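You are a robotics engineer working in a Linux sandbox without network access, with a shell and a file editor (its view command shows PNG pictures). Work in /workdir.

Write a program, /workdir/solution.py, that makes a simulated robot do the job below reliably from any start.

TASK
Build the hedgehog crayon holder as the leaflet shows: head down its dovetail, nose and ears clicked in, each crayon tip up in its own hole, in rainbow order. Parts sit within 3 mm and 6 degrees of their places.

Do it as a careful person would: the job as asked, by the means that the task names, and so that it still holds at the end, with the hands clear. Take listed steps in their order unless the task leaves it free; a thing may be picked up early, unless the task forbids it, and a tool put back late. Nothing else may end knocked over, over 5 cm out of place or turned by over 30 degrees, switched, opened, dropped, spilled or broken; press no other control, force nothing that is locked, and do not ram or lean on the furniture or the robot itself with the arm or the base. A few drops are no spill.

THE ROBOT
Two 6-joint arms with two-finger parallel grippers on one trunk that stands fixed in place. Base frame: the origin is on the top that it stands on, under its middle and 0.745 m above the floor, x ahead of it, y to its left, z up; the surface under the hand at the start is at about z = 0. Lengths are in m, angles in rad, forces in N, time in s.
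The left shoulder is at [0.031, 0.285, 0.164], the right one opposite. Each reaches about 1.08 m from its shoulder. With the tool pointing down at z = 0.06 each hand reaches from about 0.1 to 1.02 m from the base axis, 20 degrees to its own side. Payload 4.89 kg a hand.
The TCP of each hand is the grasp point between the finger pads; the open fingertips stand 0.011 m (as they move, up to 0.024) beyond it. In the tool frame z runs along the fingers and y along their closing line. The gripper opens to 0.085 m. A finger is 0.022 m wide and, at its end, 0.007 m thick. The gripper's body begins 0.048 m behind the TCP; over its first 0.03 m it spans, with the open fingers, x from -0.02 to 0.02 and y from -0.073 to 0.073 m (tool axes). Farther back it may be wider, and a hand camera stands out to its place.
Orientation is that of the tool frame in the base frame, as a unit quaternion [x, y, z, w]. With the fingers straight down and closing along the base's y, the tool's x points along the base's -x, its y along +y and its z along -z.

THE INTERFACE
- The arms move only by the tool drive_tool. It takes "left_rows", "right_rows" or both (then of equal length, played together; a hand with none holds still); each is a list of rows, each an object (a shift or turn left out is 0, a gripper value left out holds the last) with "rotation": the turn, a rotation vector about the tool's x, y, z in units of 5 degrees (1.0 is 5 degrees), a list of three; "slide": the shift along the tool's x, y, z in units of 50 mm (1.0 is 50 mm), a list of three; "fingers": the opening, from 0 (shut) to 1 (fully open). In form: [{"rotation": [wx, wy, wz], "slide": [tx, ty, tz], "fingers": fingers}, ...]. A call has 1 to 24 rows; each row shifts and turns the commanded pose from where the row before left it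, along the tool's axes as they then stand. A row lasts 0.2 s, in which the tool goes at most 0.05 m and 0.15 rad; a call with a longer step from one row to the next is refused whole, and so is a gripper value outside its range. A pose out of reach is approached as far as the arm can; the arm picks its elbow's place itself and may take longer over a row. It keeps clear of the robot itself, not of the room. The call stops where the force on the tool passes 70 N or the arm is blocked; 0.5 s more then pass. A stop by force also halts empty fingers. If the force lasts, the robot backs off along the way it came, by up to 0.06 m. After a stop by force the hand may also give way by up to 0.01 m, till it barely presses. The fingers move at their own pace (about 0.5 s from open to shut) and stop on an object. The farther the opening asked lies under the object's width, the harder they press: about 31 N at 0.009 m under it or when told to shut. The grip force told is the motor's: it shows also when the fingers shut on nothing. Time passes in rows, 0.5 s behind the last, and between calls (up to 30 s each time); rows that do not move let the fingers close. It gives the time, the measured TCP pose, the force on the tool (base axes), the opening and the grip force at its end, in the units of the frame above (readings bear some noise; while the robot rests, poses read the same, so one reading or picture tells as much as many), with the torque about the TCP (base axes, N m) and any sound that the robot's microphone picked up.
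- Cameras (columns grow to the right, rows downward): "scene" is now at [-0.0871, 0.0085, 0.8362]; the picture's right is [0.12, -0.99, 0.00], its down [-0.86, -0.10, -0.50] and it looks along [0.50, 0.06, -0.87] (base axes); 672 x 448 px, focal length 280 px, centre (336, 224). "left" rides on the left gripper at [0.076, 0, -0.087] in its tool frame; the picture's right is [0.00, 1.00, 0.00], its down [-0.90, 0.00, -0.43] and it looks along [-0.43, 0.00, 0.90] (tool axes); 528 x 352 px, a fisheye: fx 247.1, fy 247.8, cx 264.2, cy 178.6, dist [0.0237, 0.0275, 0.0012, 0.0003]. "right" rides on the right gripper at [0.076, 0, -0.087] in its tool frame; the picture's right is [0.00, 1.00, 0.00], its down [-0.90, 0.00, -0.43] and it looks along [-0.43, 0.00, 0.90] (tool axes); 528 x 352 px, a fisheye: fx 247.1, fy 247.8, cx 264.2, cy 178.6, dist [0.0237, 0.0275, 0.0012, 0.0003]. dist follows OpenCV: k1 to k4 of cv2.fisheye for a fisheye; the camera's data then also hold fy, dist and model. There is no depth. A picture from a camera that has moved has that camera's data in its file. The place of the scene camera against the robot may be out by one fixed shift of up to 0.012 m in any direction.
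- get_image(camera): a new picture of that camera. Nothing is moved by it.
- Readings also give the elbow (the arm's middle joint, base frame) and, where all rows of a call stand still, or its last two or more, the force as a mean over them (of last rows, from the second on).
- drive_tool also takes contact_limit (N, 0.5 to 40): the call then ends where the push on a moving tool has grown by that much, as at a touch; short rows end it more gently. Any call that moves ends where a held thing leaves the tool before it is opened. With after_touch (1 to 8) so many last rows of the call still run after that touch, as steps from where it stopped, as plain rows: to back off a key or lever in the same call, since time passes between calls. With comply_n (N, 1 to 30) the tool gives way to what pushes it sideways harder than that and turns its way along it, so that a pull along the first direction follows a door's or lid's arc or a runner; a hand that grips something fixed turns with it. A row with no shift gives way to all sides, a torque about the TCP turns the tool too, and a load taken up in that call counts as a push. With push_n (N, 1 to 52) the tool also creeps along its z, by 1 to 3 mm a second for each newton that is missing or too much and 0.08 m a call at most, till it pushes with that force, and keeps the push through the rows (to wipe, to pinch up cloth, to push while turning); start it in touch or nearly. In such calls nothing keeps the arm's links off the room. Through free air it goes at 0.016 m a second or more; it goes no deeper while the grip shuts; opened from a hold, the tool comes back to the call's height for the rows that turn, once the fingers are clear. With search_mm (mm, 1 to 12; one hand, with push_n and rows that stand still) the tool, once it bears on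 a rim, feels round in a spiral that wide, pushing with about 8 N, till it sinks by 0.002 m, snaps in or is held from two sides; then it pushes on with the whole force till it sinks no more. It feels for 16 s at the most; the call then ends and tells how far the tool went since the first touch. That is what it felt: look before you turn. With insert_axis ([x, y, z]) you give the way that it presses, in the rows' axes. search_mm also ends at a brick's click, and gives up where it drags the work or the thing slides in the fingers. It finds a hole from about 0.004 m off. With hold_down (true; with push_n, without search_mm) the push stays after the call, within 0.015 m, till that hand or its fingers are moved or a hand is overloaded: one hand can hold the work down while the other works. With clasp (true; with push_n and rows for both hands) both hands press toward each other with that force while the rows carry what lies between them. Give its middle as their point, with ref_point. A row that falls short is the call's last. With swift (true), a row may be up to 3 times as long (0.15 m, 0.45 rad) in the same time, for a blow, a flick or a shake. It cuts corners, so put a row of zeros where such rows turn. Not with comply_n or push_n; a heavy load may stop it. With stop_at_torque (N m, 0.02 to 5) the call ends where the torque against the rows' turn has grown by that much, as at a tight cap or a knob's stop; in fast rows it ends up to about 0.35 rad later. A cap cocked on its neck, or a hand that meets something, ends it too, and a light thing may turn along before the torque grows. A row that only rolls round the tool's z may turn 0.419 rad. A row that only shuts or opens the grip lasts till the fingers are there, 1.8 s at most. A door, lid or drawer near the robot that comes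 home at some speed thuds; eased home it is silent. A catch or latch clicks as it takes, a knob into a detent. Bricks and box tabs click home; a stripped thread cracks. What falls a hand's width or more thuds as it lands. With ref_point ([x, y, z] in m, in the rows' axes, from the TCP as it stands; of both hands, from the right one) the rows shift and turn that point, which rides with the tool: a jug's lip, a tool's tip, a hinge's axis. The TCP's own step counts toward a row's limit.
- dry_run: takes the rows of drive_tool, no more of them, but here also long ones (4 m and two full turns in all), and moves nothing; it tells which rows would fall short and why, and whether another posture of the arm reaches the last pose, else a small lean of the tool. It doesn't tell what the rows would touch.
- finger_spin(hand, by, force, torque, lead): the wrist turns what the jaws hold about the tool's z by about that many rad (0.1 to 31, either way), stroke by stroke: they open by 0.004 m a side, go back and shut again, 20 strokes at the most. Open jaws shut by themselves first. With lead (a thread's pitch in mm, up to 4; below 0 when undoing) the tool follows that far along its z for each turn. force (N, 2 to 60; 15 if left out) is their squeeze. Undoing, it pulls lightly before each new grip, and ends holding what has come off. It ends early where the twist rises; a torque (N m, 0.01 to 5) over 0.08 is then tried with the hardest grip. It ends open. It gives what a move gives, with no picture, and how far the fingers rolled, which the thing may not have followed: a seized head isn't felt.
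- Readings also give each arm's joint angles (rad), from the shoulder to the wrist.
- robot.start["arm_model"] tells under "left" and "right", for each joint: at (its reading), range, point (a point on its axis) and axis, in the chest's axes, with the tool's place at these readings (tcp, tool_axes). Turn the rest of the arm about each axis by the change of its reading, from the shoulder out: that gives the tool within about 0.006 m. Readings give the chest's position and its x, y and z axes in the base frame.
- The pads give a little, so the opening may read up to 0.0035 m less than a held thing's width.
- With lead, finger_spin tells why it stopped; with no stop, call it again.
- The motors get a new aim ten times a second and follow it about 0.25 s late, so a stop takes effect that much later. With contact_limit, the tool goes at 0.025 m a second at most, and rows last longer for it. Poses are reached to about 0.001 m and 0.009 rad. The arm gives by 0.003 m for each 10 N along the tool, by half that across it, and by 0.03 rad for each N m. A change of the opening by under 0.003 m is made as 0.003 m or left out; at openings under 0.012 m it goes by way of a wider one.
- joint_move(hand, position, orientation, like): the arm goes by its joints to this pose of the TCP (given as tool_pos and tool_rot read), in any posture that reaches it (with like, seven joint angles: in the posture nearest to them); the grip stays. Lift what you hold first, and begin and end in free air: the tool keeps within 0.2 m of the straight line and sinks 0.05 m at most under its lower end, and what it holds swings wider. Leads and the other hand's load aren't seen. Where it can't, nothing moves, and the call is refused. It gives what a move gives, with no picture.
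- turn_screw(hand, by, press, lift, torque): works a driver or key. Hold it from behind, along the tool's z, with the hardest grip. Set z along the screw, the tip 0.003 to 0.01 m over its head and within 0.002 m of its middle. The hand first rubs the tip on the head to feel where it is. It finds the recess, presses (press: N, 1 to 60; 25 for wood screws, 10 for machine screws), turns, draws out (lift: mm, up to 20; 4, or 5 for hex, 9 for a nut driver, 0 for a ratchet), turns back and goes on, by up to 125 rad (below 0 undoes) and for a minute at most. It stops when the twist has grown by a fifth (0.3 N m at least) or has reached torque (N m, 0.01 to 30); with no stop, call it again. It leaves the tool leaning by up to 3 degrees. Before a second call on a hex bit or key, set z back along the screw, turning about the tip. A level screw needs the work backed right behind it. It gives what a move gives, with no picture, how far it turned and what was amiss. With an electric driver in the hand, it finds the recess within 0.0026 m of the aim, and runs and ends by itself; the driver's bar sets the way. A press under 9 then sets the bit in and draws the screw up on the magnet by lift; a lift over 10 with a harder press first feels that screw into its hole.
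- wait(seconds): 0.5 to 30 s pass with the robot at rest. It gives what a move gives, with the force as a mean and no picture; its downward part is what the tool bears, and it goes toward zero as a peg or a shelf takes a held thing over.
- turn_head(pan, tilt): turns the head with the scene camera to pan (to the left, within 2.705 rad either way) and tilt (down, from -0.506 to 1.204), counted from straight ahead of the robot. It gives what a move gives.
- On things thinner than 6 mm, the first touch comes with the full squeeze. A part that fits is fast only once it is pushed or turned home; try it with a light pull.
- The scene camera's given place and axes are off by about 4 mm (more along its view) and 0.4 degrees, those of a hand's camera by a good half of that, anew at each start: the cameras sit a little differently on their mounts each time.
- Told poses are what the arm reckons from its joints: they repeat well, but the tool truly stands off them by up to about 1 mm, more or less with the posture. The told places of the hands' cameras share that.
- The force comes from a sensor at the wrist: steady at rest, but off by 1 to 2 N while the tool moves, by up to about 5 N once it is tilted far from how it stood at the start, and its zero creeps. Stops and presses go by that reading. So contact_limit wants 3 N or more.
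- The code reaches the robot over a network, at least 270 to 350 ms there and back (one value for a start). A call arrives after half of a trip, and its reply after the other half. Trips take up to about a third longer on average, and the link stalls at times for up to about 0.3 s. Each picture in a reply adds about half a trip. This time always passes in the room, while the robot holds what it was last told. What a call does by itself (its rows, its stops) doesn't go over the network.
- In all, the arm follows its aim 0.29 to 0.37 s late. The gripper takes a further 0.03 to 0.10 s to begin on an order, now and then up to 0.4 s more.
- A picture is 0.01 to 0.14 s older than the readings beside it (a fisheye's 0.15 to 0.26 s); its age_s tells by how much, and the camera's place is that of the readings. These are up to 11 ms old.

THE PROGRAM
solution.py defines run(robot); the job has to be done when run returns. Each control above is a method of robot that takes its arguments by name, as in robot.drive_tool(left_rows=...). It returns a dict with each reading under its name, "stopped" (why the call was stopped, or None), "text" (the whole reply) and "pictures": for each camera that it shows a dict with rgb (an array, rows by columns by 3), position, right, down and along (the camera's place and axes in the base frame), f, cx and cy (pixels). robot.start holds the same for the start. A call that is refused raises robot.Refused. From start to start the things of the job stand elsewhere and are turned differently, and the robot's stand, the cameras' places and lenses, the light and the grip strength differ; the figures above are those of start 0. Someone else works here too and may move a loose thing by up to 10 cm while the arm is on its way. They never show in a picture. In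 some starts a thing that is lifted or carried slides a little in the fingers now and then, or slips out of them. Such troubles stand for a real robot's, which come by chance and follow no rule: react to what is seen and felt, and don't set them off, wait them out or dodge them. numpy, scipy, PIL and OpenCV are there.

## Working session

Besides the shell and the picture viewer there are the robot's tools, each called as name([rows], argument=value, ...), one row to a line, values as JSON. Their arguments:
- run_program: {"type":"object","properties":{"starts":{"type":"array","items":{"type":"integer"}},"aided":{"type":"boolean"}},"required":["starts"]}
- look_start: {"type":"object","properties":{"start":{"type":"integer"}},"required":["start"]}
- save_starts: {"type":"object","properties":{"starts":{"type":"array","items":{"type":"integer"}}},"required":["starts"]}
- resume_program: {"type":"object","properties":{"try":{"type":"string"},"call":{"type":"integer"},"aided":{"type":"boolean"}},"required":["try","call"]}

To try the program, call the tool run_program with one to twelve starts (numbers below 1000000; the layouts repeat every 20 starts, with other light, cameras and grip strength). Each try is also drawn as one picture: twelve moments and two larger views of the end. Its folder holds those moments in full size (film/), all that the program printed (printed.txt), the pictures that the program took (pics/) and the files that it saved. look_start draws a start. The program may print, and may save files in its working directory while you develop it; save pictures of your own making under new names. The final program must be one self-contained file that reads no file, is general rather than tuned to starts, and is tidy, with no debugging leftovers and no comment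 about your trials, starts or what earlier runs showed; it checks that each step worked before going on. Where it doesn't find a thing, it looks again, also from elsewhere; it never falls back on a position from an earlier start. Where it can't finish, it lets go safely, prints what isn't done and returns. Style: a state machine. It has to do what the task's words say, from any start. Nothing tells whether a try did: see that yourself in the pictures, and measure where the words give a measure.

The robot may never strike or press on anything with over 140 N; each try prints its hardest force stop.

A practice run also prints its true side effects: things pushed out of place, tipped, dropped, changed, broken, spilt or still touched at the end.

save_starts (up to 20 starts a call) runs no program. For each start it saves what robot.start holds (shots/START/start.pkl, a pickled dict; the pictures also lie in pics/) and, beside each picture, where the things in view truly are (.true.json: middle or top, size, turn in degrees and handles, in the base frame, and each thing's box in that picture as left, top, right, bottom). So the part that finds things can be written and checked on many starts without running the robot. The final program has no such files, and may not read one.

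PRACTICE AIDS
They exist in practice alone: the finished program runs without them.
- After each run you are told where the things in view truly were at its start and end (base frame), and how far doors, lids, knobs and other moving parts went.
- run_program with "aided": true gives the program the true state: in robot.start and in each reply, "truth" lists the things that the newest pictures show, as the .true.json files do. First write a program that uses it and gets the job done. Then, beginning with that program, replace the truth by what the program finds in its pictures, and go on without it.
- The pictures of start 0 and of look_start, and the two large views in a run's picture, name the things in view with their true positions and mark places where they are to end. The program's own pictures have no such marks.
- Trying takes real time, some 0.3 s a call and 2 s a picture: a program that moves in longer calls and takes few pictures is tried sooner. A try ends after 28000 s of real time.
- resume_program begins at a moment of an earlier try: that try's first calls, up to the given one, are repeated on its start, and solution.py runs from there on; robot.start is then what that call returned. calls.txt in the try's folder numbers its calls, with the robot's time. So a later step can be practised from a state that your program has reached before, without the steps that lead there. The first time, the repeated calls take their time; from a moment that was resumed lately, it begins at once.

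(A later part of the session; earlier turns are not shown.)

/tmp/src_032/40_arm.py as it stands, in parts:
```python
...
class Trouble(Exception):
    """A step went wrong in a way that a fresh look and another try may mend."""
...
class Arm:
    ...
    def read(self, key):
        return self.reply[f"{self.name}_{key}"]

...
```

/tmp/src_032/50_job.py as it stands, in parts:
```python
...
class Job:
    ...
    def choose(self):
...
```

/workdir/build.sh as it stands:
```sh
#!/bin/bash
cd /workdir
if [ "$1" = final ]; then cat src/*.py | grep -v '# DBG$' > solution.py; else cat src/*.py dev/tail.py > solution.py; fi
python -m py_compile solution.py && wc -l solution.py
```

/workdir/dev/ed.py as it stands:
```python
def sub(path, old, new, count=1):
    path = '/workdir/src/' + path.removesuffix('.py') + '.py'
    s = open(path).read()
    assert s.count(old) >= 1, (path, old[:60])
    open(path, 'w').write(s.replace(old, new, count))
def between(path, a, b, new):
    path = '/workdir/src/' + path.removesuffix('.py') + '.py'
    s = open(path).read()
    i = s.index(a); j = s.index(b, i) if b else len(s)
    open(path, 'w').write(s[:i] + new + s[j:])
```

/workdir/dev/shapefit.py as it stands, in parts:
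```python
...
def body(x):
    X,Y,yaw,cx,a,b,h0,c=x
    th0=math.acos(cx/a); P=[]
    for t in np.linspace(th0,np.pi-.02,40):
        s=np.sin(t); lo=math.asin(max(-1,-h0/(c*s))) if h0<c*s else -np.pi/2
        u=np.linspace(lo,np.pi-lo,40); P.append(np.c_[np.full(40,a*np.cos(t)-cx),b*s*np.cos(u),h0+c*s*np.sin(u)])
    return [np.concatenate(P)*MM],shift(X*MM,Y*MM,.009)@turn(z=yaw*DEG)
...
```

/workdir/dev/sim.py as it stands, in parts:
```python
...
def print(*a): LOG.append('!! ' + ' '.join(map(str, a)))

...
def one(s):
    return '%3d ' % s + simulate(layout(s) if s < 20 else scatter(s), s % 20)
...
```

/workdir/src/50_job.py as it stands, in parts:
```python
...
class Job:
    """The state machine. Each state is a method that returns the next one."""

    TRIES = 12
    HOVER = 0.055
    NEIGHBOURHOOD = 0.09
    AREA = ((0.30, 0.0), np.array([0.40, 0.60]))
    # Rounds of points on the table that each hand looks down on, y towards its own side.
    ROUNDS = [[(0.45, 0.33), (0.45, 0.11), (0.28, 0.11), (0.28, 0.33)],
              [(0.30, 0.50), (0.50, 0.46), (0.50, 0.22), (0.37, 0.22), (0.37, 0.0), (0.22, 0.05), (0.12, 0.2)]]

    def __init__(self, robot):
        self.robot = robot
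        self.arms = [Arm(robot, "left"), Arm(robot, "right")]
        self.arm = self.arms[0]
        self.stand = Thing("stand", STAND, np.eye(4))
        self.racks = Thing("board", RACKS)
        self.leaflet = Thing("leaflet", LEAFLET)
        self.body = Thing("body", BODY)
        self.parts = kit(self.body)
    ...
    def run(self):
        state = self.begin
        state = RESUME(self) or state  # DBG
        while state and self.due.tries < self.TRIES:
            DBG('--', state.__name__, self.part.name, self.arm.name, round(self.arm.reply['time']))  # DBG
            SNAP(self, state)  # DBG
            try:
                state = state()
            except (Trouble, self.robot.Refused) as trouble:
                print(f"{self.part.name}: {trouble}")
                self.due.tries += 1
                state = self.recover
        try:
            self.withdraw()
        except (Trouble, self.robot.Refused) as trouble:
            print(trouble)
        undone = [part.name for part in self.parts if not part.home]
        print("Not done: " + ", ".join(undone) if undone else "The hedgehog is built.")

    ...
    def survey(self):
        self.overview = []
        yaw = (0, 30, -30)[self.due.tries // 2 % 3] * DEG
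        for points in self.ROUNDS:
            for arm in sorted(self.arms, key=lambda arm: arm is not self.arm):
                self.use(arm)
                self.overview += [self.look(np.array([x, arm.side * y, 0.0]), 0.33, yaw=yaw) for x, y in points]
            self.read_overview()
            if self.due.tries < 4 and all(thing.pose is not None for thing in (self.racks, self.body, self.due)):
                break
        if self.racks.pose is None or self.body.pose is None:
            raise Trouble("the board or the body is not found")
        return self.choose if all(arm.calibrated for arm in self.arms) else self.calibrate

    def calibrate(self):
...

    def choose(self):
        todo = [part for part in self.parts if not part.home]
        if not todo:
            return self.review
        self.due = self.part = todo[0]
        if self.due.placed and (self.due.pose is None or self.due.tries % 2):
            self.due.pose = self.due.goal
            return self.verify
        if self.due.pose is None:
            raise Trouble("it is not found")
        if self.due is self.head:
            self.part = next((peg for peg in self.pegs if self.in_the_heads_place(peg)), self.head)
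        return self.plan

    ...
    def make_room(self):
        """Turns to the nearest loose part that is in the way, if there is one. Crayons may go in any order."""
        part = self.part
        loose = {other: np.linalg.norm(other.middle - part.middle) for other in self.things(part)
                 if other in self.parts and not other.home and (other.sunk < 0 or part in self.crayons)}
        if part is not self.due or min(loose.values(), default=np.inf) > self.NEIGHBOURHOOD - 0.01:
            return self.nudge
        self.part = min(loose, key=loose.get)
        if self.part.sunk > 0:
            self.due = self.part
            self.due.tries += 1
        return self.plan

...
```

View /workdir/v/a.png

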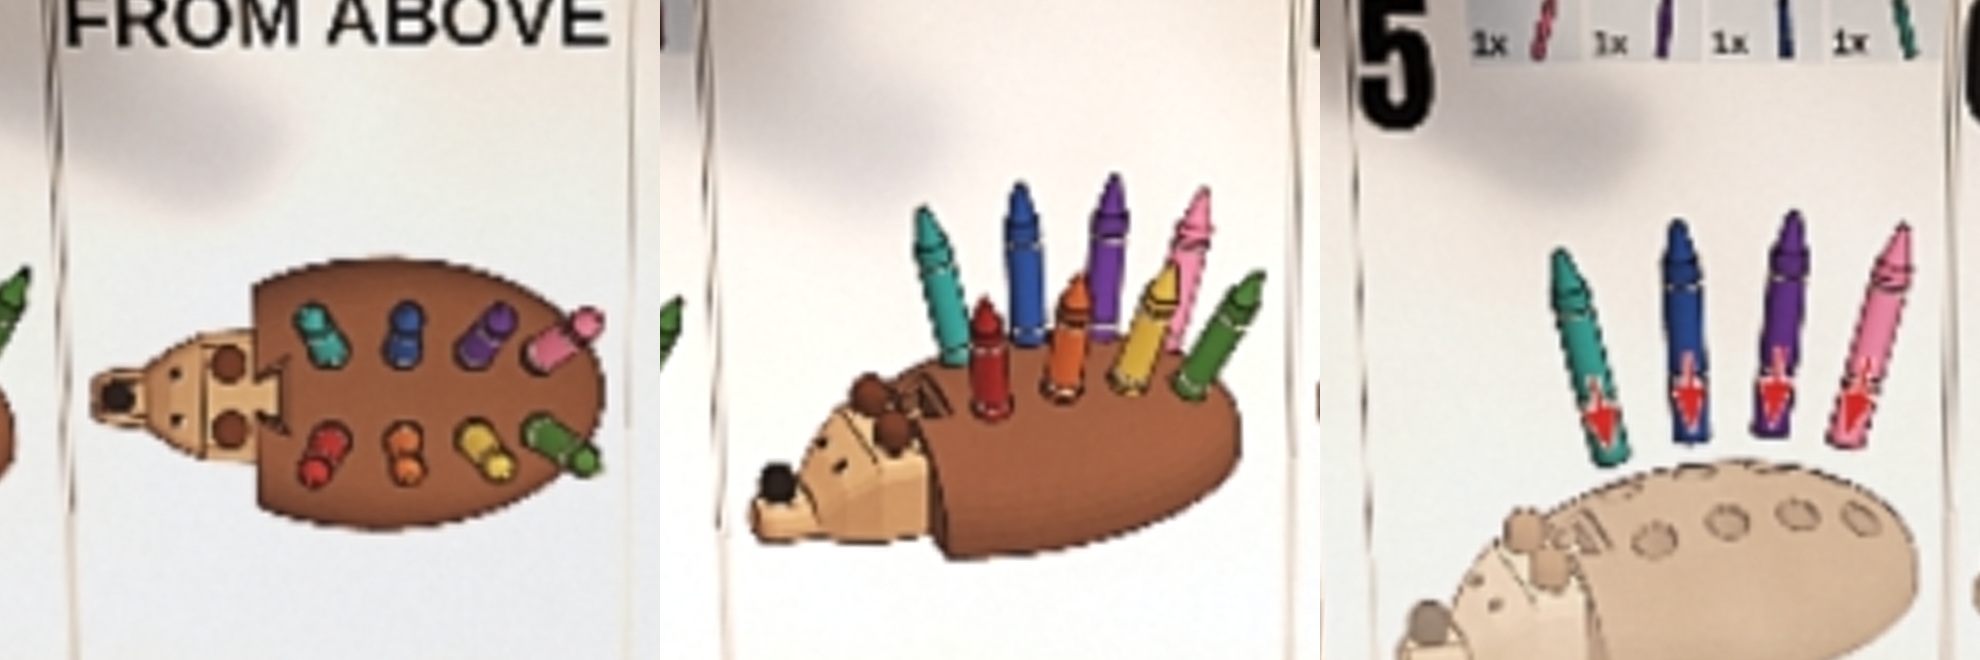

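```bash
cd /workdir; cat > /tmp/e.py <<'EOF'
exec(open('/workdir/dev/ed.py').read())
sub('50_job', '''        """Turns to the nearest loose part that is in the way, if there is one. Crayons may go in any order."""''',
 '''        """Turns to the nearest loose part that is in the way, if there is one, to lay it aside."""''')
sub('50_job', '''        if self.part.sunk > 0:
            self.due = self.part
            self.due.tries += 1
''', '')
sub('50_job', '''    """The state machine. Each state is a method that returns the next one."""
''', '''    """The state machine. Each state is a method that returns the next one.

    To begin with:   begin > survey > calibrate > choose
    For each part:   choose > plan > (inspect) > approach > take > line_up > insert > (press) > verify > accept
    Lying awkwardly: take > set_aside, or plan > make_room > (nudge)
    After trouble:   recover > (put_back) > survey
    To end with:     review

    `due` is the part whose turn it is, and `part` the one in hand, which may be in the other's way.
    """
''')
sub('50_job', '''        state = self.begin
''', '''        troubles = (Trouble, self.robot.Refused, ValueError, cv2.error)    # the last two from a fit gone astray
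        state = self.begin
''')
sub('50_job', "            except (Trouble, self.robot.Refused) as trouble:\n                print(f", "            except troubles as trouble:\n                print(f")
sub('50_job', "        except (Trouble, self.robot.Refused) as trouble:\n            print(trouble)", "        except troubles as trouble:\n            print(trouble)")
sub('50_job', '''        if self.racks.pose is None or self.body.pose is None:
            raise Trouble("the board or the body is not found")
        return self.choose if all(arm.calibrated for arm in self.arms) else self.calibrate
''', '''        return self.choose
''')
sub('50_job', '''    def choose(self):
        todo''', '''    def choose(self):
        if self.racks.pose is None or self.body.pose is None:
            raise Trouble("the board or the body is not found")
        if not all(arm.calibrated for arm in self.arms):
            return self.calibrate
        todo''')
sub('50_job', "    To begin with:   begin > survey > calibrate > choose\n", "    To begin with:   begin > survey > choose > calibrate\n")
EOF
python /tmp/e.py; ./build.sh; python dev/snap.py 031_start77:995 030_start63:1198 030_start60:1667 030_start64:448 | cut -c1-250; sed -n 1,60p dev/sim.py
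```

```text
1875 solution.py
031_start77:995 cpu 48 a:yeR a:reR <N33> teR grR yeL orR reL <OK>
030_start63:1198 cpu 27 a:teR teL grR yeR orR reR <OK>
030_start60:1667 cpu 3 a:orR orL reR <OK>
030_start64:448 cpu 24 a:puR puL blR teR grR yeR orR reR <OK>
# kinematic offline run of the state machine: no pictures, no errors; tests the planning only
import sys, json, pickle, glob, time
LOG = []
DBG = lambda *a, **k: LOG.append(' '.join(map(str, a)))
SNAP = lambda *a: None
RESUME = lambda j: None
for f in sorted(glob.glob('/workdir/src/*.py')): exec(compile(open(f).read(), f, 'exec'))
np.set_printoptions(suppress=True, linewidth=170, precision=3)
_print = print
def print(*a): LOG.append('!! ' + ' '.join(map(str, a)))

def layout(s):
    T = {}
    for c in ('scene', 'left', 'right'):
        for t in json.load(open(f'/workdir/shots/{s}/pics/000_{c}.true.json'))['things']: T[(t['name'], tuple(t['centre']))] = t
    T = list(T.values()); get = lambda k: [t for t in T if k in t['name']]
    c = np.array(get('pink')[0]['centre']); o = {}
    o['board'] = shift(c[0] - .065, c[1] + .156, .009)
    o['body'] = shift(o['board'][0, 3] + .02, o['board'][1, 3] - .029, .009) @ turn(z=90 * DEG) @ shift(.0705)
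    h = get('head')[0]; o['head'] = shift(*h['centre'][:2], .009) @ turn(z=(h['yaw'] + 180) * DEG) @ shift(-.028)
    l = get('leaflet')[0]; o['leaflet'] = shift(*l['centre'][:2], 0) @ turn(z=(l['yaw'] + 90) * DEG) @ shift(-.0965)
    for n, t in zip(('nose', 'right ear', 'left ear'), get('nose') + get(' ear')):
        o[n] = pointing(level((t['yaw'] + 180 * (n == 'nose') - 91 * (t['centre'][2] < .009)) * DEG) * math.sin(t['tilt'] * DEG) + UP * math.cos(t['tilt'] * DEG), np.array(t['centre']) + (0, 0, .0002)) @ shift(z=-.0025)
    for n in ('left ear', 'right ear'):
        if abs(o[n][2, 2]) > .3: o[n] = pointing(unit([-.534, .51, -.674]), (.537, .081, .014))
    for t in get('crayon'):
        n = [k for k in CRAYON_HUES if t['name'].startswith(k)]
        if n: o[n[0]] = shift(*t['centre'][:2], .009) @ turn(z=-math.pi / 2)
    return o
PEGFLIP = 0
class Fake:
    Refused = KeyError
    def __init__(s, n): s.start = pickle.load(open(f'/workdir/shots/{n}/start.pkl', 'rb'))
class V:
    def __init__(s, tool): s.tool = tool; s.eye = carry(tool, CAMERA); s.camera = None
def _drive(self, rows, **o):
    self.reply = dict(self.reply); n = self.name
    self.reply[n + '_tool_pos'] = self.aim[:3, 3].copy(); self.reply[n + '_tool_rot'] = Rotation.from_matrix(self.aim[:3, :3]).as_quat()
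    for r in rows:
        if 'fingers' in r: self.reply[n + '_width'] = r['fingers'] * FULL_OPENING
    JOB.clock += 0.2 * len(rows) + 0.9; self.reply['time'] = JOB.clock
    if self.load: self.load.pose = self.pose @ self.grasp
    return False
Arm.drive = _drive
Arm.reaches = lambda self, poses: True
Arm.picture = lambda self: V(self.pose)
def _open(self, w):
    self.drive([{'fingers': (w or JOB.hold.width) / FULL_OPENING}])
Arm.set_opening = _open
_feel = Arm.feel
def feel(self, a, b, step, force):
    if force >= 12: self.snapped = True; return True
    return _feel(self, a, b, step, force)
Arm.feel = feel
class Sim(Job):
    clock = 0
    def match(self, thing, views, leeway, **o): return True
    def read_overview(self):
        for t in (self.racks, self.leaflet, self.body, *self.parts):
            if t.pose is None: t.pose = self.truth[t.name]
```

```bash
cd /workdir; ./build.sh && cat dev/m_drop.py >> solution.py; python -m py_compile solution.py; rm -rf /tmp/src_033; cp -r src /tmp/src_033
```

```text
1875 solution.py
```

run_program(starts=[90,92,93,94,95,96,97,99,100,101], aided=true)

```text
start 90: the program ran to its end; ended at 1885 s after 832 calls; force stops 0; side effects: none; picture: runs/033_start90/film.png
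truly, at the start (base frame, m): hedgehog head middle [0.409, 0.006, 0.029], turned 7.0 degrees; red jumbo crayon middle [0.41, -0.302, 0.053], turned -90.0 degrees; orange jumbo crayon middle [0.31, -0.348, 0.053], turned -90.0 degrees; yellow jumbo crayon middle [0.41, -0.394, 0.053], turned -90.0 degrees; green jumbo crayon middle [0.31, -0.256, 0.053], turned -90.0 degrees; teal jumbo crayon middle [0.31, -0.394, 0.053], turned -90.0 degrees; blue jumbo crayon middle [0.41, -0.348, 0.053], turned -90.0 degrees; purple jumbo crayon middle [0.31, -0.302, 0.053], turned -90.0 degrees; pink jumbo crayon middle [0.41, -0.256, 0.053], turned -90.0 degrees; hedgehog nose middle [0.329, 0.193, 0.016], turned 140.0 degrees; hedgehog ear middle [0.443, 0.098, 0.016], turned 80.0 degrees; hedgehog ear middle [0.363, 0.061, 0.016], turned -15.0 degrees; hedgehog leaflet middle [0.642, -0.093, 0.133], turned -89.0 degrees; hedgehog body middle [0.365, -0.128, 0.038], turned -90.0 degrees; hedgehog kit board middle [0.345, -0.1, 0.013], turned -90.0 degrees
truly, at the end (base frame, m): hedgehog head middle [0.368, -0.029, 0.029], turned -91.0 degrees; red jumbo crayon middle [0.341, -0.084, 0.083], turned 67.0 degrees; orange jumbo crayon middle [0.34, -0.118, 0.085], turned -91.0 degrees; yellow jumbo crayon middle [0.342, -0.151, 0.08], turned -90.0 degrees; green jumbo crayon middle [0.344, -0.183, 0.068], turned -89.0 degrees; teal jumbo crayon middle [0.392, -0.085, 0.083], turned -89.0 degrees; blue jumbo crayon middle [0.392, -0.119, 0.085], turned -61.0 degrees; purple jumbo crayon middle [0.39, -0.152, 0.08], turned -93.0 degrees; pink jumbo crayon middle [0.387, -0.184, 0.068], turned -88.0 degrees; hedgehog nose middle [0.368, -0.002, 0.028], turned -180.0 degrees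; hedgehog ear middle [0.381, -0.047, 0.052], turned -31.0 degrees; hedgehog ear middle [0.354, -0.047, 0.052], turned 119.0 degrees
Not done:  8 troubles

start 92: the program ran to its end; ended at 1606 s after 699 calls; force stops 0; side effects: none; picture: runs/033_start92/film.png
truly, at the start (base frame, m): hedgehog head middle [0.417, 0.214, 0.029], turned 14.0 degrees; red jumbo crayon middle [0.41, -0.152, 0.053], turned -90.0 degrees; orange jumbo crayon middle [0.31, -0.198, 0.053], turned -90.0 degrees; yellow jumbo crayon middle [0.41, -0.244, 0.053], turned -90.0 degrees; green jumbo crayon middle [0.31, -0.106, 0.053], turned -90.0 degrees; teal jumbo crayon middle [0.31, -0.244, 0.053], turned -90.0 degrees; blue jumbo crayon middle [0.41, -0.198, 0.053], turned -90.0 degrees; purple jumbo crayon middle [0.31, -0.152, 0.053], turned -90.0 degrees; pink jumbo crayon middle [0.41, -0.106, 0.053], turned -90.0 degrees; hedgehog nose middle [0.295, 0.36, 0.016], turned -134.0 degrees; hedgehog ear middle [0.473, 0.006, 0.016], turned 12.0 degrees; hedgehog ear middle [0.447, -0.024, 0.016], turned -115.0 degrees; hedgehog leaflet middle [0.635, 0.05, 0.133], turned -90.0 degrees; hedgehog body middle [0.365, 0.021, 0.038], turned -90.0 degrees; hedgehog kit board middle [0.345, 0.05, 0.013], turned -90.0 degrees
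truly, at the end (base frame, m): hedgehog head middle [0.366, 0.124, 0.029], turned -91.0 degrees; red jumbo crayon middle [0.34, 0.068, 0.083], turned -91.0 degrees; orange jumbo crayon middle [0.339, 0.034, 0.085], turned -92.0 degrees; yellow jumbo crayon middle [0.341, 0.001, 0.08], turned -89.0 degrees; green jumbo crayon middle [0.343, -0.031, 0.068], turned -88.0 degrees; teal jumbo crayon middle [0.392, 0.068, 0.083], turned -89.0 degrees; blue jumbo crayon middle [0.391, 0.034, 0.085], turned 179.0 degrees; purple jumbo crayon middle [0.389, 0.0, 0.08], turned -132.0 degrees; pink jumbo crayon middle [0.386, -0.031, 0.068], turned -96.0 degrees; hedgehog nose middle [0.367, 0.151, 0.028], turned 118.0 degrees; hedgehog ear middle [0.38, 0.106, 0.052], turned 91.0 degrees; hedgehog ear middle [0.353, 0.106, 0.052], turned 149.0 degrees
Not done:  5 troubles

start 93: the program ran to its end; ended at 2377 s after 1078 calls; force stops 0; side effects: none; picture: runs/033_start93/film.png
truly, at the start (base frame, m): hedgehog head middle [0.458, 0.209, 0.029], turned -152.0 degrees; red jumbo crayon middle [0.41, -0.202, 0.053], turned -90.0 degrees; orange jumbo crayon middle [0.31, -0.248, 0.053], turned -90.0 degrees; yellow jumbo crayon middle [0.41, -0.294, 0.053], turned -90.0 degrees; green jumbo crayon middle [0.31, -0.156, 0.053], turned -90.0 degrees; teal jumbo crayon middle [0.31, -0.294, 0.053], turned -90.0 degrees; blue jumbo crayon middle [0.41, -0.248, 0.053], turned -90.0 degrees; purple jumbo crayon middle [0.31, -0.202, 0.053], turned -90.0 degrees; pink jumbo crayon middle [0.41, -0.156, 0.053], turned -90.0 degrees; hedgehog nose middle [0.351, 0.296, 0.016], turned 14.0 degrees; hedgehog ear middle [0.483, 0.134, 0.016],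 turned 90.0 degrees; hedgehog ear middle [0.387, 0.144, 0.016], turned 159.0 degrees; hedgehog leaflet middle [0.644, -0.054, 0.133], turned -90.0 degrees; hedgehog body middle [0.365, -0.029, 0.038], turned -90.0 degrees; hedgehog kit board middle [0.345, 0.0, 0.013], turned -90.0 degrees
truly, at the end (base frame, m): hedgehog head middle [0.367, 0.072, 0.029], turned -91.0 degrees; red jumbo crayon middle [0.341, 0.018, 0.083], turned -91.0 degrees; orange jumbo crayon middle [-0.013, -0.304, 0.007], turned -76.0 degrees; yellow jumbo crayon middle [0.341, -0.049, 0.08], turned -119.0 degrees; green jumbo crayon middle [0.344, -0.081, 0.069], turned -88.0 degrees; teal jumbo crayon middle [0.392, 0.017, 0.083], turned 87.0 degrees; blue jumbo crayon middle [0.392, -0.017, 0.085], turned -90.0 degrees; purple jumbo crayon middle [0.39, -0.05, 0.08], turned -92.0 degrees; pink jumbo crayon middle [0.388, -0.081, 0.068], turned -77.0 degrees; hedgehog nose middle [0.367, 0.1, 0.028], turned 90.0 degrees; hedgehog ear middle [0.38, 0.054, 0.052], turned -123.0 degrees; hedgehog ear middle [0.353, 0.055, 0.052], turned 109.0 degrees
Not done: orange 12 troubles

start 94: the program ran to its end; ended at 1800 s after 695 calls; force stops 0; side effects: none; picture: runs/033_start94/film.png
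truly, at the start (base frame, m): hedgehog head middle [0.419, -0.043, 0.029], turned 84.0 degrees; red jumbo crayon middle [0.36, -0.152, 0.053], turned -90.0 degrees; orange jumbo crayon middle [0.26, -0.198, 0.053], turned -90.0 degrees; yellow jumbo crayon middle [0.36, -0.244, 0.053], turned -90.0 degrees; green jumbo crayon middle [0.26, -0.106, 0.053], turned -90.0 degrees; teal jumbo crayon middle [0.26, -0.244, 0.053], turned -90.0 degrees; blue jumbo crayon middle [0.36, -0.198, 0.053], turned -90.0 degrees; purple jumbo crayon middle [0.26, -0.152, 0.053], turned -90.0 degrees; pink jumbo crayon middle [0.36, -0.106, 0.053], turned -90.0 degrees; hedgehog nose middle [0.256, 0.326, 0.016], turned -75.0 degrees; hedgehog ear middle [0.403, 0.227, 0.016], turned 67.0 degrees; hedgehog ear middle [0.427, 0.14, 0.016], turned 86.0 degrees; hedgehog leaflet middle [0.591, 0.114, 0.133], turned -89.0 degrees; hedgehog body middle [0.315, 0.021, 0.038], turned -90.0 degrees
truly, at the end (base frame, m): hedgehog head middle [0.316, 0.121, 0.029], turned -91.0 degrees; red jumbo crayon middle [0.36, -0.152, 0.053], turned -90.0 degrees; orange jumbo crayon middle [0.26, -0.198, 0.053], turned -90.0 degrees; yellow jumbo crayon middle [0.36, -0.244, 0.053], turned -90.0 degrees; green jumbo crayon middle [0.26, -0.106, 0.053], turned -90.0 degrees; teal jumbo crayon middle [0.26, -0.244, 0.053], turned -90.0 degrees; blue jumbo crayon middle [0.282, -0.063, 0.016], turned -126.0 degrees; purple jumbo crayon middle [0.339, -0.002, 0.08], turned -91.0 degrees; pink jumbo crayon middle [0.336, -0.033, 0.068], turned -95.0 degrees; hedgehog nose middle [0.317, 0.149, 0.028], turned 88.0 degrees; hedgehog ear middle [0.33, 0.103, 0.052], turned -151.0 degrees; hedgehog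 ear middle [0.303, 0.104, 0.052], turned 90.0 degrees; hedgehog body middle [0.315, 0.022, 0.038], turned -90.0 degrees; hedgehog kit board middle [0.295, 0.05, 0.013], turned -90.0 degrees; hedgehog leaflet middle [0.591, 0.114, 0.133], turned -89.0 degrees
recent call last):
  File "solution.py", line 1870, in run
    _JOB = Job(_LOG); _JOB.run()
                      ~~~~~~~~^^
  File "solution.py", line 1914, in _run2
    if self.arm.load: self.withdraw()
                      ~~~~~~~~~~~~~^^
  File "solution.py", line 1795, in withdraw
    self.park()
    ~~~~~~~~~^^
  File "solution.py", line 1188, in park
    self.go(self.arm.rest, FULL_OPENING)
    ~~~~~~~^^^^^^^^^^^^^^^^^^^^^^^^^^^^^
  File "solution.py", line 1185, in go
    raise Trouble(f"the {self.arm.name} hand finds no free way")
<run_path>.Trouble: the right hand finds no free way

start 95: the program ran to its end; ended at 3174 s after 1212 calls; force stops 0; side effects: none; picture: runs/033_start95/film.png
truly, at the start (base frame, m): hedgehog head middle [0.403, 0.199, 0.029], turned -105.0 degrees; red jumbo crayon middle [0.41, -0.202, 0.053], turned -90.0 degrees; orange jumbo crayon middle [0.31, -0.248, 0.053], turned -90.0 degrees; yellow jumbo crayon middle [0.41, -0.294, 0.053], turned -90.0 degrees; green jumbo crayon middle [0.31, -0.156, 0.053], turned -90.0 degrees; teal jumbo crayon middle [0.31, -0.294, 0.053], turned -90.0 degrees; blue jumbo crayon middle [0.41, -0.248, 0.053], turned -90.0 degrees; purple jumbo crayon middle [0.31, -0.202, 0.053], turned -90.0 degrees; pink jumbo crayon middle [0.41, -0.156, 0.053], turned -90.0 degrees; hedgehog nose middle [0.368, 0.28, 0.016], turned -92.0 degrees; hedgehog ear middle [0.417, 0.064, 0.016], turned 169.0 degrees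; hedgehog ear middle [0.411, 0.101, 0.016], turned -138.0 degrees; hedgehog leaflet middle [0.64, -0.006, 0.133], turned -91.0 degrees; hedgehog body middle [0.365, -0.029, 0.038], turned -90.0 degrees; hedgehog kit board middle [0.345, 0.0, 0.013], turned -90.0 degrees
truly, at the end (base frame, m): hedgehog head middle [0.506, -0.024, 0.025], turned -47.0 degrees; red jumbo crayon middle [0.338, 0.014, 0.083], turned -92.0 degrees; orange jumbo crayon middle [0.336, -0.02, 0.085], turned 178.0 degrees; yellow jumbo crayon middle [0.337, -0.053, 0.08], turned -91.0 degrees; green jumbo crayon middle [0.339, -0.085, 0.068], turned -89.0 degrees; teal jumbo crayon middle [0.389, 0.012, 0.083], turned -90.0 degrees; blue jumbo crayon middle [0.388, -0.022, 0.085], turned -34.0 degrees; purple jumbo crayon middle [0.386, -0.055, 0.08], turned -94.0 degrees; pink jumbo crayon middle [0.382, -0.087, 0.068], turned -119.0 degrees; hedgehog nose middle [0.367, 0.279, 0.017], turned -4.0 degrees; hedgehog ear middle [0.289, 0.086, 0.017], turned -31.0 degrees; hedgehog ear middle [0.409, 0.1, 0.017], turned -51.0 degrees
Not done: head, nose, left ear, right ea 14 troubles

start 96: the program ran to its end; ended at 1986 s after 867 calls; force stops 0; side effects: none; picture: runs/033_start96/film.png
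truly, at the start (base frame, m): hedgehog head middle [0.435, -0.03, 0.029], turned 92.0 degrees; red jumbo crayon middle [0.36, -0.152, 0.053], turned -90.0 degrees; orange jumbo crayon middle [0.26, -0.198, 0.053], turned -90.0 degrees; yellow jumbo crayon middle [0.36, -0.244, 0.053], turned -90.0 degrees; green jumbo crayon middle [0.26, -0.106, 0.053], turned -90.0 degrees; teal jumbo crayon middle [0.26, -0.244, 0.053], turned -90.0 degrees; blue jumbo crayon middle [0.36, -0.198, 0.053], turned -90.0 degrees; purple jumbo crayon middle [0.26, -0.152, 0.053], turned -90.0 degrees; pink jumbo crayon middle [0.36, -0.106, 0.053], turned -90.0 degrees; hedgehog nose middle [0.441, 0.292, 0.016], turned -176.0 degrees; hedgehog ear middle [0.352, 0.199, 0.016], turned -175.0 degrees; hedgehog ear middle [0.327, 0.136, 0.016], turned 91.0 degrees; hedgehog leaflet middle [0.586, 0.081, 0.133], turned -91.0 degrees; hedgehog body middle [0.315, 0.021, 0.038], turned -90.0 degrees; hedgehog kit board middle [0.295, 0.05, 0.013], turned -90.0 degrees
truly, at the end (base frame, m): hedgehog head middle [0.314, 0.119, 0.029], turned -89.0 degrees; red jumbo crayon middle [0.29, 0.064, 0.083], turned -90.0 degrees; orange jumbo crayon middle [0.29, 0.029, 0.085], turned -7.0 degrees; yellow jumbo crayon middle [0.291, -0.004, 0.08], turned -9.0 degrees; green jumbo crayon middle [0.295, -0.035, 0.068], turned -28.0 degrees; teal jumbo crayon middle [0.341, 0.064, 0.083], turned -88.0 degrees; blue jumbo crayon middle [0.342, 0.03, 0.085], turned -123.0 degrees; purple jumbo crayon middle [0.341, -0.003, 0.08], turned -91.0 degrees; pink jumbo crayon middle [0.338, -0.035, 0.068], turned -94.0 degrees; hedgehog nose middle [0.314, 0.147, 0.028], turned 177.0 degrees; hedgehog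 ear middle [0.301, 0.102, 0.052], turned 91.0 degrees; hedgehog ear middle [0.328, 0.102, 0.052], turned 61.0 degrees
Not done:  7 troubles

start 97: the program ran to its end; ended at 3573 s after 1441 calls; force stops 0; side effects: none; picture: runs/033_start97/film.png
truly, at the start (base frame, m): hedgehog head middle [0.374, 0.177, 0.029], turned 75.0 degrees; red jumbo crayon middle [0.41, -0.202, 0.053], turned -90.0 degrees; orange jumbo crayon middle [0.31, -0.248, 0.053], turned -90.0 degrees; yellow jumbo crayon middle [0.41, -0.294, 0.053], turned -90.0 degrees; green jumbo crayon middle [0.31, -0.156, 0.053], turned -90.0 degrees; teal jumbo crayon middle [0.31, -0.294, 0.053], turned -90.0 degrees; blue jumbo crayon middle [0.41, -0.248, 0.053], turned -90.0 degrees; purple jumbo crayon middle [0.31, -0.202, 0.053], turned -90.0 degrees; pink jumbo crayon middle [0.41, -0.156, 0.053], turned -90.0 degrees; hedgehog nose middle [0.381, 0.328, 0.016], turned -89.0 degrees; hedgehog ear middle [0.468, 0.113, 0.016], turned 120.0 degrees; hedgehog ear middle [0.523, 0.159, 0.007], turned -24.0 degrees; hedgehog leaflet middle [0.637, -0.011, 0.133], turned -89.0 degrees
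truly, at the end (base frame, m): hedgehog head middle [0.366, 0.069, 0.029], turned -91.0 degrees; red jumbo crayon middle [0.339, 0.015, 0.083], turned 48.0 degrees; orange jumbo crayon middle [0.338, -0.02, 0.085], turned 142.0 degrees; yellow jumbo crayon middle [0.339, -0.053, 0.08], turned -32.0 degrees; green jumbo crayon middle [0.341, -0.085, 0.068], turned -157.0 degrees; teal jumbo crayon middle [0.39, 0.014, 0.083], turned -90.0 degrees; blue jumbo crayon middle [0.39, -0.02, 0.085], turned 88.0 degrees; purple jumbo crayon middle [0.388, -0.054, 0.08], turned -94.0 degrees; pink jumbo crayon middle [0.384, -0.085, 0.068], turned -29.0 degrees; hedgehog nose middle [0.366, 0.097, 0.028], turned -64.0 degrees; hedgehog ear middle [0.379, 0.051, 0.052], turned 149.0 degrees; hedgehog ear middle [0.352, 0.052, 0.052], turned 29.0 degrees
Not done:  15 troubles

start 99: the program ran to its end; ended at 3586 s after 1461 calls; force stops 0; side effects: none; picture: runs/033_start99/film.png
truly, at the start (base frame, m): hedgehog head middle [0.263, 0.014, 0.029], turned 1.0 degrees; red jumbo crayon middle [0.36, -0.302, 0.053], turned -90.0 degrees; orange jumbo crayon middle [0.26, -0.348, 0.053], turned -90.0 degrees; yellow jumbo crayon middle [0.36, -0.394, 0.053], turned -90.0 degrees; green jumbo crayon middle [0.26, -0.256, 0.053], turned -90.0 degrees; teal jumbo crayon middle [0.26, -0.394, 0.053], turned -90.0 degrees; blue jumbo crayon middle [0.36, -0.348, 0.053], turned -90.0 degrees; purple jumbo crayon middle [0.26, -0.302, 0.053], turned -90.0 degrees; pink jumbo crayon middle [0.36, -0.256, 0.053], turned -90.0 degrees; hedgehog nose middle [0.305, 0.127, 0.016], turned -8.0 degrees; hedgehog ear middle [0.336, 0.039, 0.016],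 turned 119.0 degrees; hedgehog ear middle [0.418, 0.0, 0.016], turned -70.0 degrees; hedgehog leaflet middle [0.593, -0.177, 0.133], turned -91.0 degrees; hedgehog body middle [0.315, -0.129, 0.038], turned -90.0 degrees; hedgehog kit board middle [0.295, -0.1, 0.013], turned -90.0 degrees
truly, at the end (base frame, m): hedgehog head middle [0.314, -0.031, 0.029], turned -89.0 degrees; red jumbo crayon middle [0.29, -0.087, 0.083], turned -95.0 degrees; orange jumbo crayon middle [0.142, -0.384, 0.016], turned -179.0 degrees; yellow jumbo crayon middle [0.294, -0.155, 0.08], turned -88.0 degrees; green jumbo crayon middle [0.297, -0.186, 0.068], turned -118.0 degrees; teal jumbo crayon middle [0.342, -0.086, 0.083], turned 65.0 degrees; blue jumbo crayon middle [0.343, -0.12, 0.085], turned -88.0 degrees; purple jumbo crayon middle [0.342, -0.153, 0.08], turned -90.0 degrees; pink jumbo crayon middle [0.341, -0.185, 0.068], turned -35.0 degrees; hedgehog nose middle [0.314, -0.003, 0.028], turned 90.0 degrees; hedgehog ear middle [0.301, -0.049, 0.052], turned 122.0 degrees; hedgehog ear middle [0.328, -0.048, 0.052], turned 61.0 degrees
Not done: orange 17 troubles

start 100: the program ran to its end; ended at 2416 s after 1033 calls; force stops 0; side effects: none; picture: runs/033_start100/film.png
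truly, at the start (base frame, m): hedgehog head middle [0.389, 0.122, 0.029], turned 57.0 degrees; red jumbo crayon middle [0.41, -0.202, 0.053], turned -90.0 degrees; orange jumbo crayon middle [0.31, -0.248, 0.053], turned -90.0 degrees; yellow jumbo crayon middle [0.41, -0.294, 0.053], turned -90.0 degrees; green jumbo crayon middle [0.31, -0.156, 0.053], turned -90.0 degrees; teal jumbo crayon middle [0.31, -0.294, 0.053], turned -90.0 degrees; blue jumbo crayon middle [0.41, -0.248, 0.053], turned -90.0 degrees; purple jumbo crayon middle [0.31, -0.202, 0.053], turned -90.0 degrees; pink jumbo crayon middle [0.41, -0.156, 0.053], turned -90.0 degrees; hedgehog nose middle [0.305, 0.341, 0.016], turned 93.0 degrees; hedgehog ear middle [0.313, 0.114, 0.016], turned 139.0 degrees; hedgehog ear middle [0.48, 0.18, 0.016], turned -58.0 degrees; hedgehog leaflet middle [0.638, 0.0, 0.133], turned -89.0 degrees; hedgehog body middle [0.365, -0.029, 0.038], turned -90.0 degrees; hedgehog kit board middle [0.345, 0.0, 0.013], turned -90.0 degrees
truly, at the end (base frame, m): hedgehog head middle [0.368, 0.075, 0.029], turned -90.0 degrees; red jumbo crayon middle [0.343, 0.02, 0.083], turned -91.0 degrees; orange jumbo crayon middle [0.052, -0.014, 0.007], turned 161.0 degrees; yellow jumbo crayon middle [0.343, -0.047, 0.08], turned -67.0 degrees; green jumbo crayon middle [0.346, -0.078, 0.069], turned -90.0 degrees; teal jumbo crayon middle [0.394, 0.02, 0.083], turned -7.0 degrees; blue jumbo crayon middle [0.394, -0.014, 0.085], turned -92.0 degrees; purple jumbo crayon middle [0.393, -0.047, 0.08], turned -93.0 degrees; pink jumbo crayon middle [0.389, -0.079, 0.068], turned -95.0 degrees; hedgehog nose middle [0.368, 0.103, 0.028], turned 66.0 degrees; hedgehog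 ear middle [0.382, 0.058, 0.052], turned -129.0 degrees; hedgehog ear middle [0.355, 0.058, 0.052], turned 120.0 degrees
Not done: orange 12 troubles

start 101: the program ran to its end; ended at 2193 s after 960 calls; force stops 0; side effects: none; picture: runs/033_start101/film.png
truly, at the start (base frame, m): hedgehog head middle [0.324, 0.201, 0.029], turned -40.0 degrees; red jumbo crayon middle [0.36, -0.202, 0.053], turned -90.0 degrees; orange jumbo crayon middle [0.26, -0.248, 0.053], turned -90.0 degrees; yellow jumbo crayon middle [0.36, -0.294, 0.053], turned -90.0 degrees; green jumbo crayon middle [0.26, -0.156, 0.053], turned -90.0 degrees; teal jumbo crayon middle [0.26, -0.294, 0.053], turned -90.0 degrees; blue jumbo crayon middle [0.36, -0.248, 0.053], turned -90.0 degrees; purple jumbo crayon middle [0.26, -0.202, 0.053], turned -90.0 degrees; pink jumbo crayon middle [0.36, -0.156, 0.053], turned -90.0 degrees; hedgehog nose middle [0.255, 0.281, 0.016], turned -171.0 degrees; hedgehog ear middle [0.447, 0.001, 0.016], turned -110.0 degrees; hedgehog ear middle [0.325, 0.113, 0.016], turned -155.0 degrees; hedgehog leaflet middle [0.585, 0.0, 0.133], turned -90.0 degrees; hedgehog body middle [0.315, -0.028, 0.038], turned -90.0 degrees; hedgehog kit board middle [0.295, 0.0, 0.013], turned -90.0 degrees
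truly, at the end (base frame, m): hedgehog head middle [0.315, 0.074, 0.029], turned -90.0 degrees; red jumbo crayon middle [0.29, 0.019, 0.083], turned -91.0 degrees; orange jumbo crayon middle [0.29, -0.015, 0.085], turned -31.0 degrees; yellow jumbo crayon middle [0.291, -0.048, 0.08], turned -89.0 degrees; green jumbo crayon middle [0.294, -0.079, 0.068], turned -89.0 degrees; teal jumbo crayon middle [0.341, 0.02, 0.083], turned -88.0 degrees; blue jumbo crayon middle [0.342, -0.014, 0.085], turned -64.0 degrees; purple jumbo crayon middle [0.34, -0.048, 0.08], turned 54.0 degrees; pink jumbo crayon middle [0.337, -0.079, 0.068], turned -95.0 degrees; hedgehog nose middle [0.315, 0.102, 0.028], turned 122.0 degrees; hedgehog ear middle [0.329, 0.057, 0.052], turned -150.0 degrees; hedgehog ear middle [0.302, 0.057, 0.052], turned 61.0 degrees
Not done:  11 troubles
```

```bash
cd /workdir; ls; wc -l src/*; python dev/s2.py 033 | cut -c1-260
```

```text
__pycache__
build.sh
dev
pics
runs
shots
solution.py
src
start0
tab.py
v
   88 src/10_math.py
  121 src/15_kit.py
   88 src/20_view.py
  155 src/30_find.py
  156 src/32_fit.py
  281 src/40_arm.py
  199 src/45_parts.py
  711 src/50_job.py
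 1799 total
== 033_start100
  ok head
  ok nose
  ok right ear
  ok teal
  ok yellow
  FAIL orange | t l DROP S i MAKE_ NUDGE(orange) <orange: there is no room to take hold of i@#660> S i MAKE_ NUDGE(orange) <orange: there is no room to take hold of i@#697> S i MAKE_ NUDGE(orange) <orange: there is no room to take hold of i@#737> S i MAKE_ NUD
== 033_start101
  ok head | S i t SET_A(left) DROP S i t l DROP S i t l p v
  ok nose
  ok left ear
  ok right ear | i t <right ear: slipped out of fingers@#379> S i t SET_A(right) DROP S i t SET_A(right) i t SET_A(right) i t l p v
  ok purple
  ok blue
  ok green | t l DROP S i <green: not seen where was expected@#746> S t l v
  ok orange
== 033_start90
  ok head
  ok nose
  ok left ear | i t l DROP S i <left ear: not seen where was expected@#278> S i t SET_A(left) i t SET_A(left) i t l p v
  ok right ear
  ok purple
  ok blue
  ok red
== 033_start92
  ok head
  ok nose
  ok left ear
  ok purple
  ok blue
== 033_start93
  ok head
  ok nose
  ok left ear
  ok right ear
  ok teal
  ok yellow
  FAIL orange | t l DROP S i <orange: not seen where was expected@#676> S i <orange: not seen where was expected@#713> S i <orange: not seen where was expected@#752> S i MAKE_ NUDGE(orange) S <orange: not found@#946> S i <orange: not seen where was expected@#1
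== 033_start94
  ok head
  ok left ear | i <left ear: not seen where was expected@#219> S i t l DROP S i t l p v
  ok right ear | i t <right ear: fingers did not close on as pla@#344> S i t <right ear: fingers did not close on as pla@#390> S i t SET_A(right) i t SET_A(right) i t l p v
  ok purple
  FAIL blue | t l DROP S i t SET_A(blue) <blue: there is no free spot to lay down@#692> PUT_B <blue: right hand finds no free way@#692> PUT_B <blue: right hand finds no free way@#692> PUT_B <blue: right hand finds no free way@#692> PUT_B <blue: right hand find
== 033_start95
  FAIL head | S i t SET_A(right) i t l DROP S i t <head: fingers did not close on as planned@#138> S <head: not found@#215> S <head: not found@#286> S <head: not found@#357> S <head: not found@#428>
  ok pink | S <pink: pink is not seen where was expected@#459> S i t l DROP S i MAKE_ NUDGE(pink) S i t SET_A(pink) i t l v
  ok blue | t l DROP S i t <blue: fingers met something on way down@#732> S i t <blue: fingers met something on way down@#786> S i MAKE_ t SET_A(green) t SET_A(blue) i t l v
  ok yellow | t l DROP S i <yellow: not seen where was expected@#1017> S t l v
  ok orange
== 033_start96
  ok head
  ok nose
  ok left ear
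  ok blue
  ok green
  ok yellow
  ok orange
== 033_start97
  ok head | S i t l DROP S i MAKE_ NUDGE(head) S i t SET_A(head) i t SET_A(head) <head: slipped out of fingers@#189> S i t l v
  ok nose
  ok left ear
  ok right ear | i t SET_A(right) DROP S i t <right ear: fingers did not close on as pla@#529> S i t SET_A(right) i t SET_A(right) i t l p v
  ok pink | t l DROP S i t <pink: fingers met something on way down@#695> S i t SET_A(pink) i t SET_A(pink) i t l v
  ok blue
  ok green
  ok yellow
  ok orange
  ok red | t l DROP S i t <red: fingers met something on way down@#1271> S i t <red: fingers met something on way down@#1317> S i t SET_A(red) i t l l v p v
== 033_start99
  ok head
  ok nose
  ok left ear
  ok right ear
  ok pink | t l DROP S i t l <pink: slipped out of fingers@#519> S i t SET_A(pink) i t SET_A(pink) i t l v
  ok purple | t l DROP S i MAKE_ t SET_A(red) DROP S i t SET_A(purple) i t SET_A(purple) i t l v
  FAIL orange | t l DROP S i <orange: not seen where was expected@#940> S i <orange: not seen where was expected@#981> S i <orange: not seen where was expected@#1021> S i MAKE_ NUDGE(orange) <orange: there is no room to take hold of i@#1124> S i MAKE_ NUDGE(or
  ok red | S i t SET_A(red) <red: slipped out of fingers@#1348> S i t l <red: slipped out of fingers@#1396> S i t l v
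```

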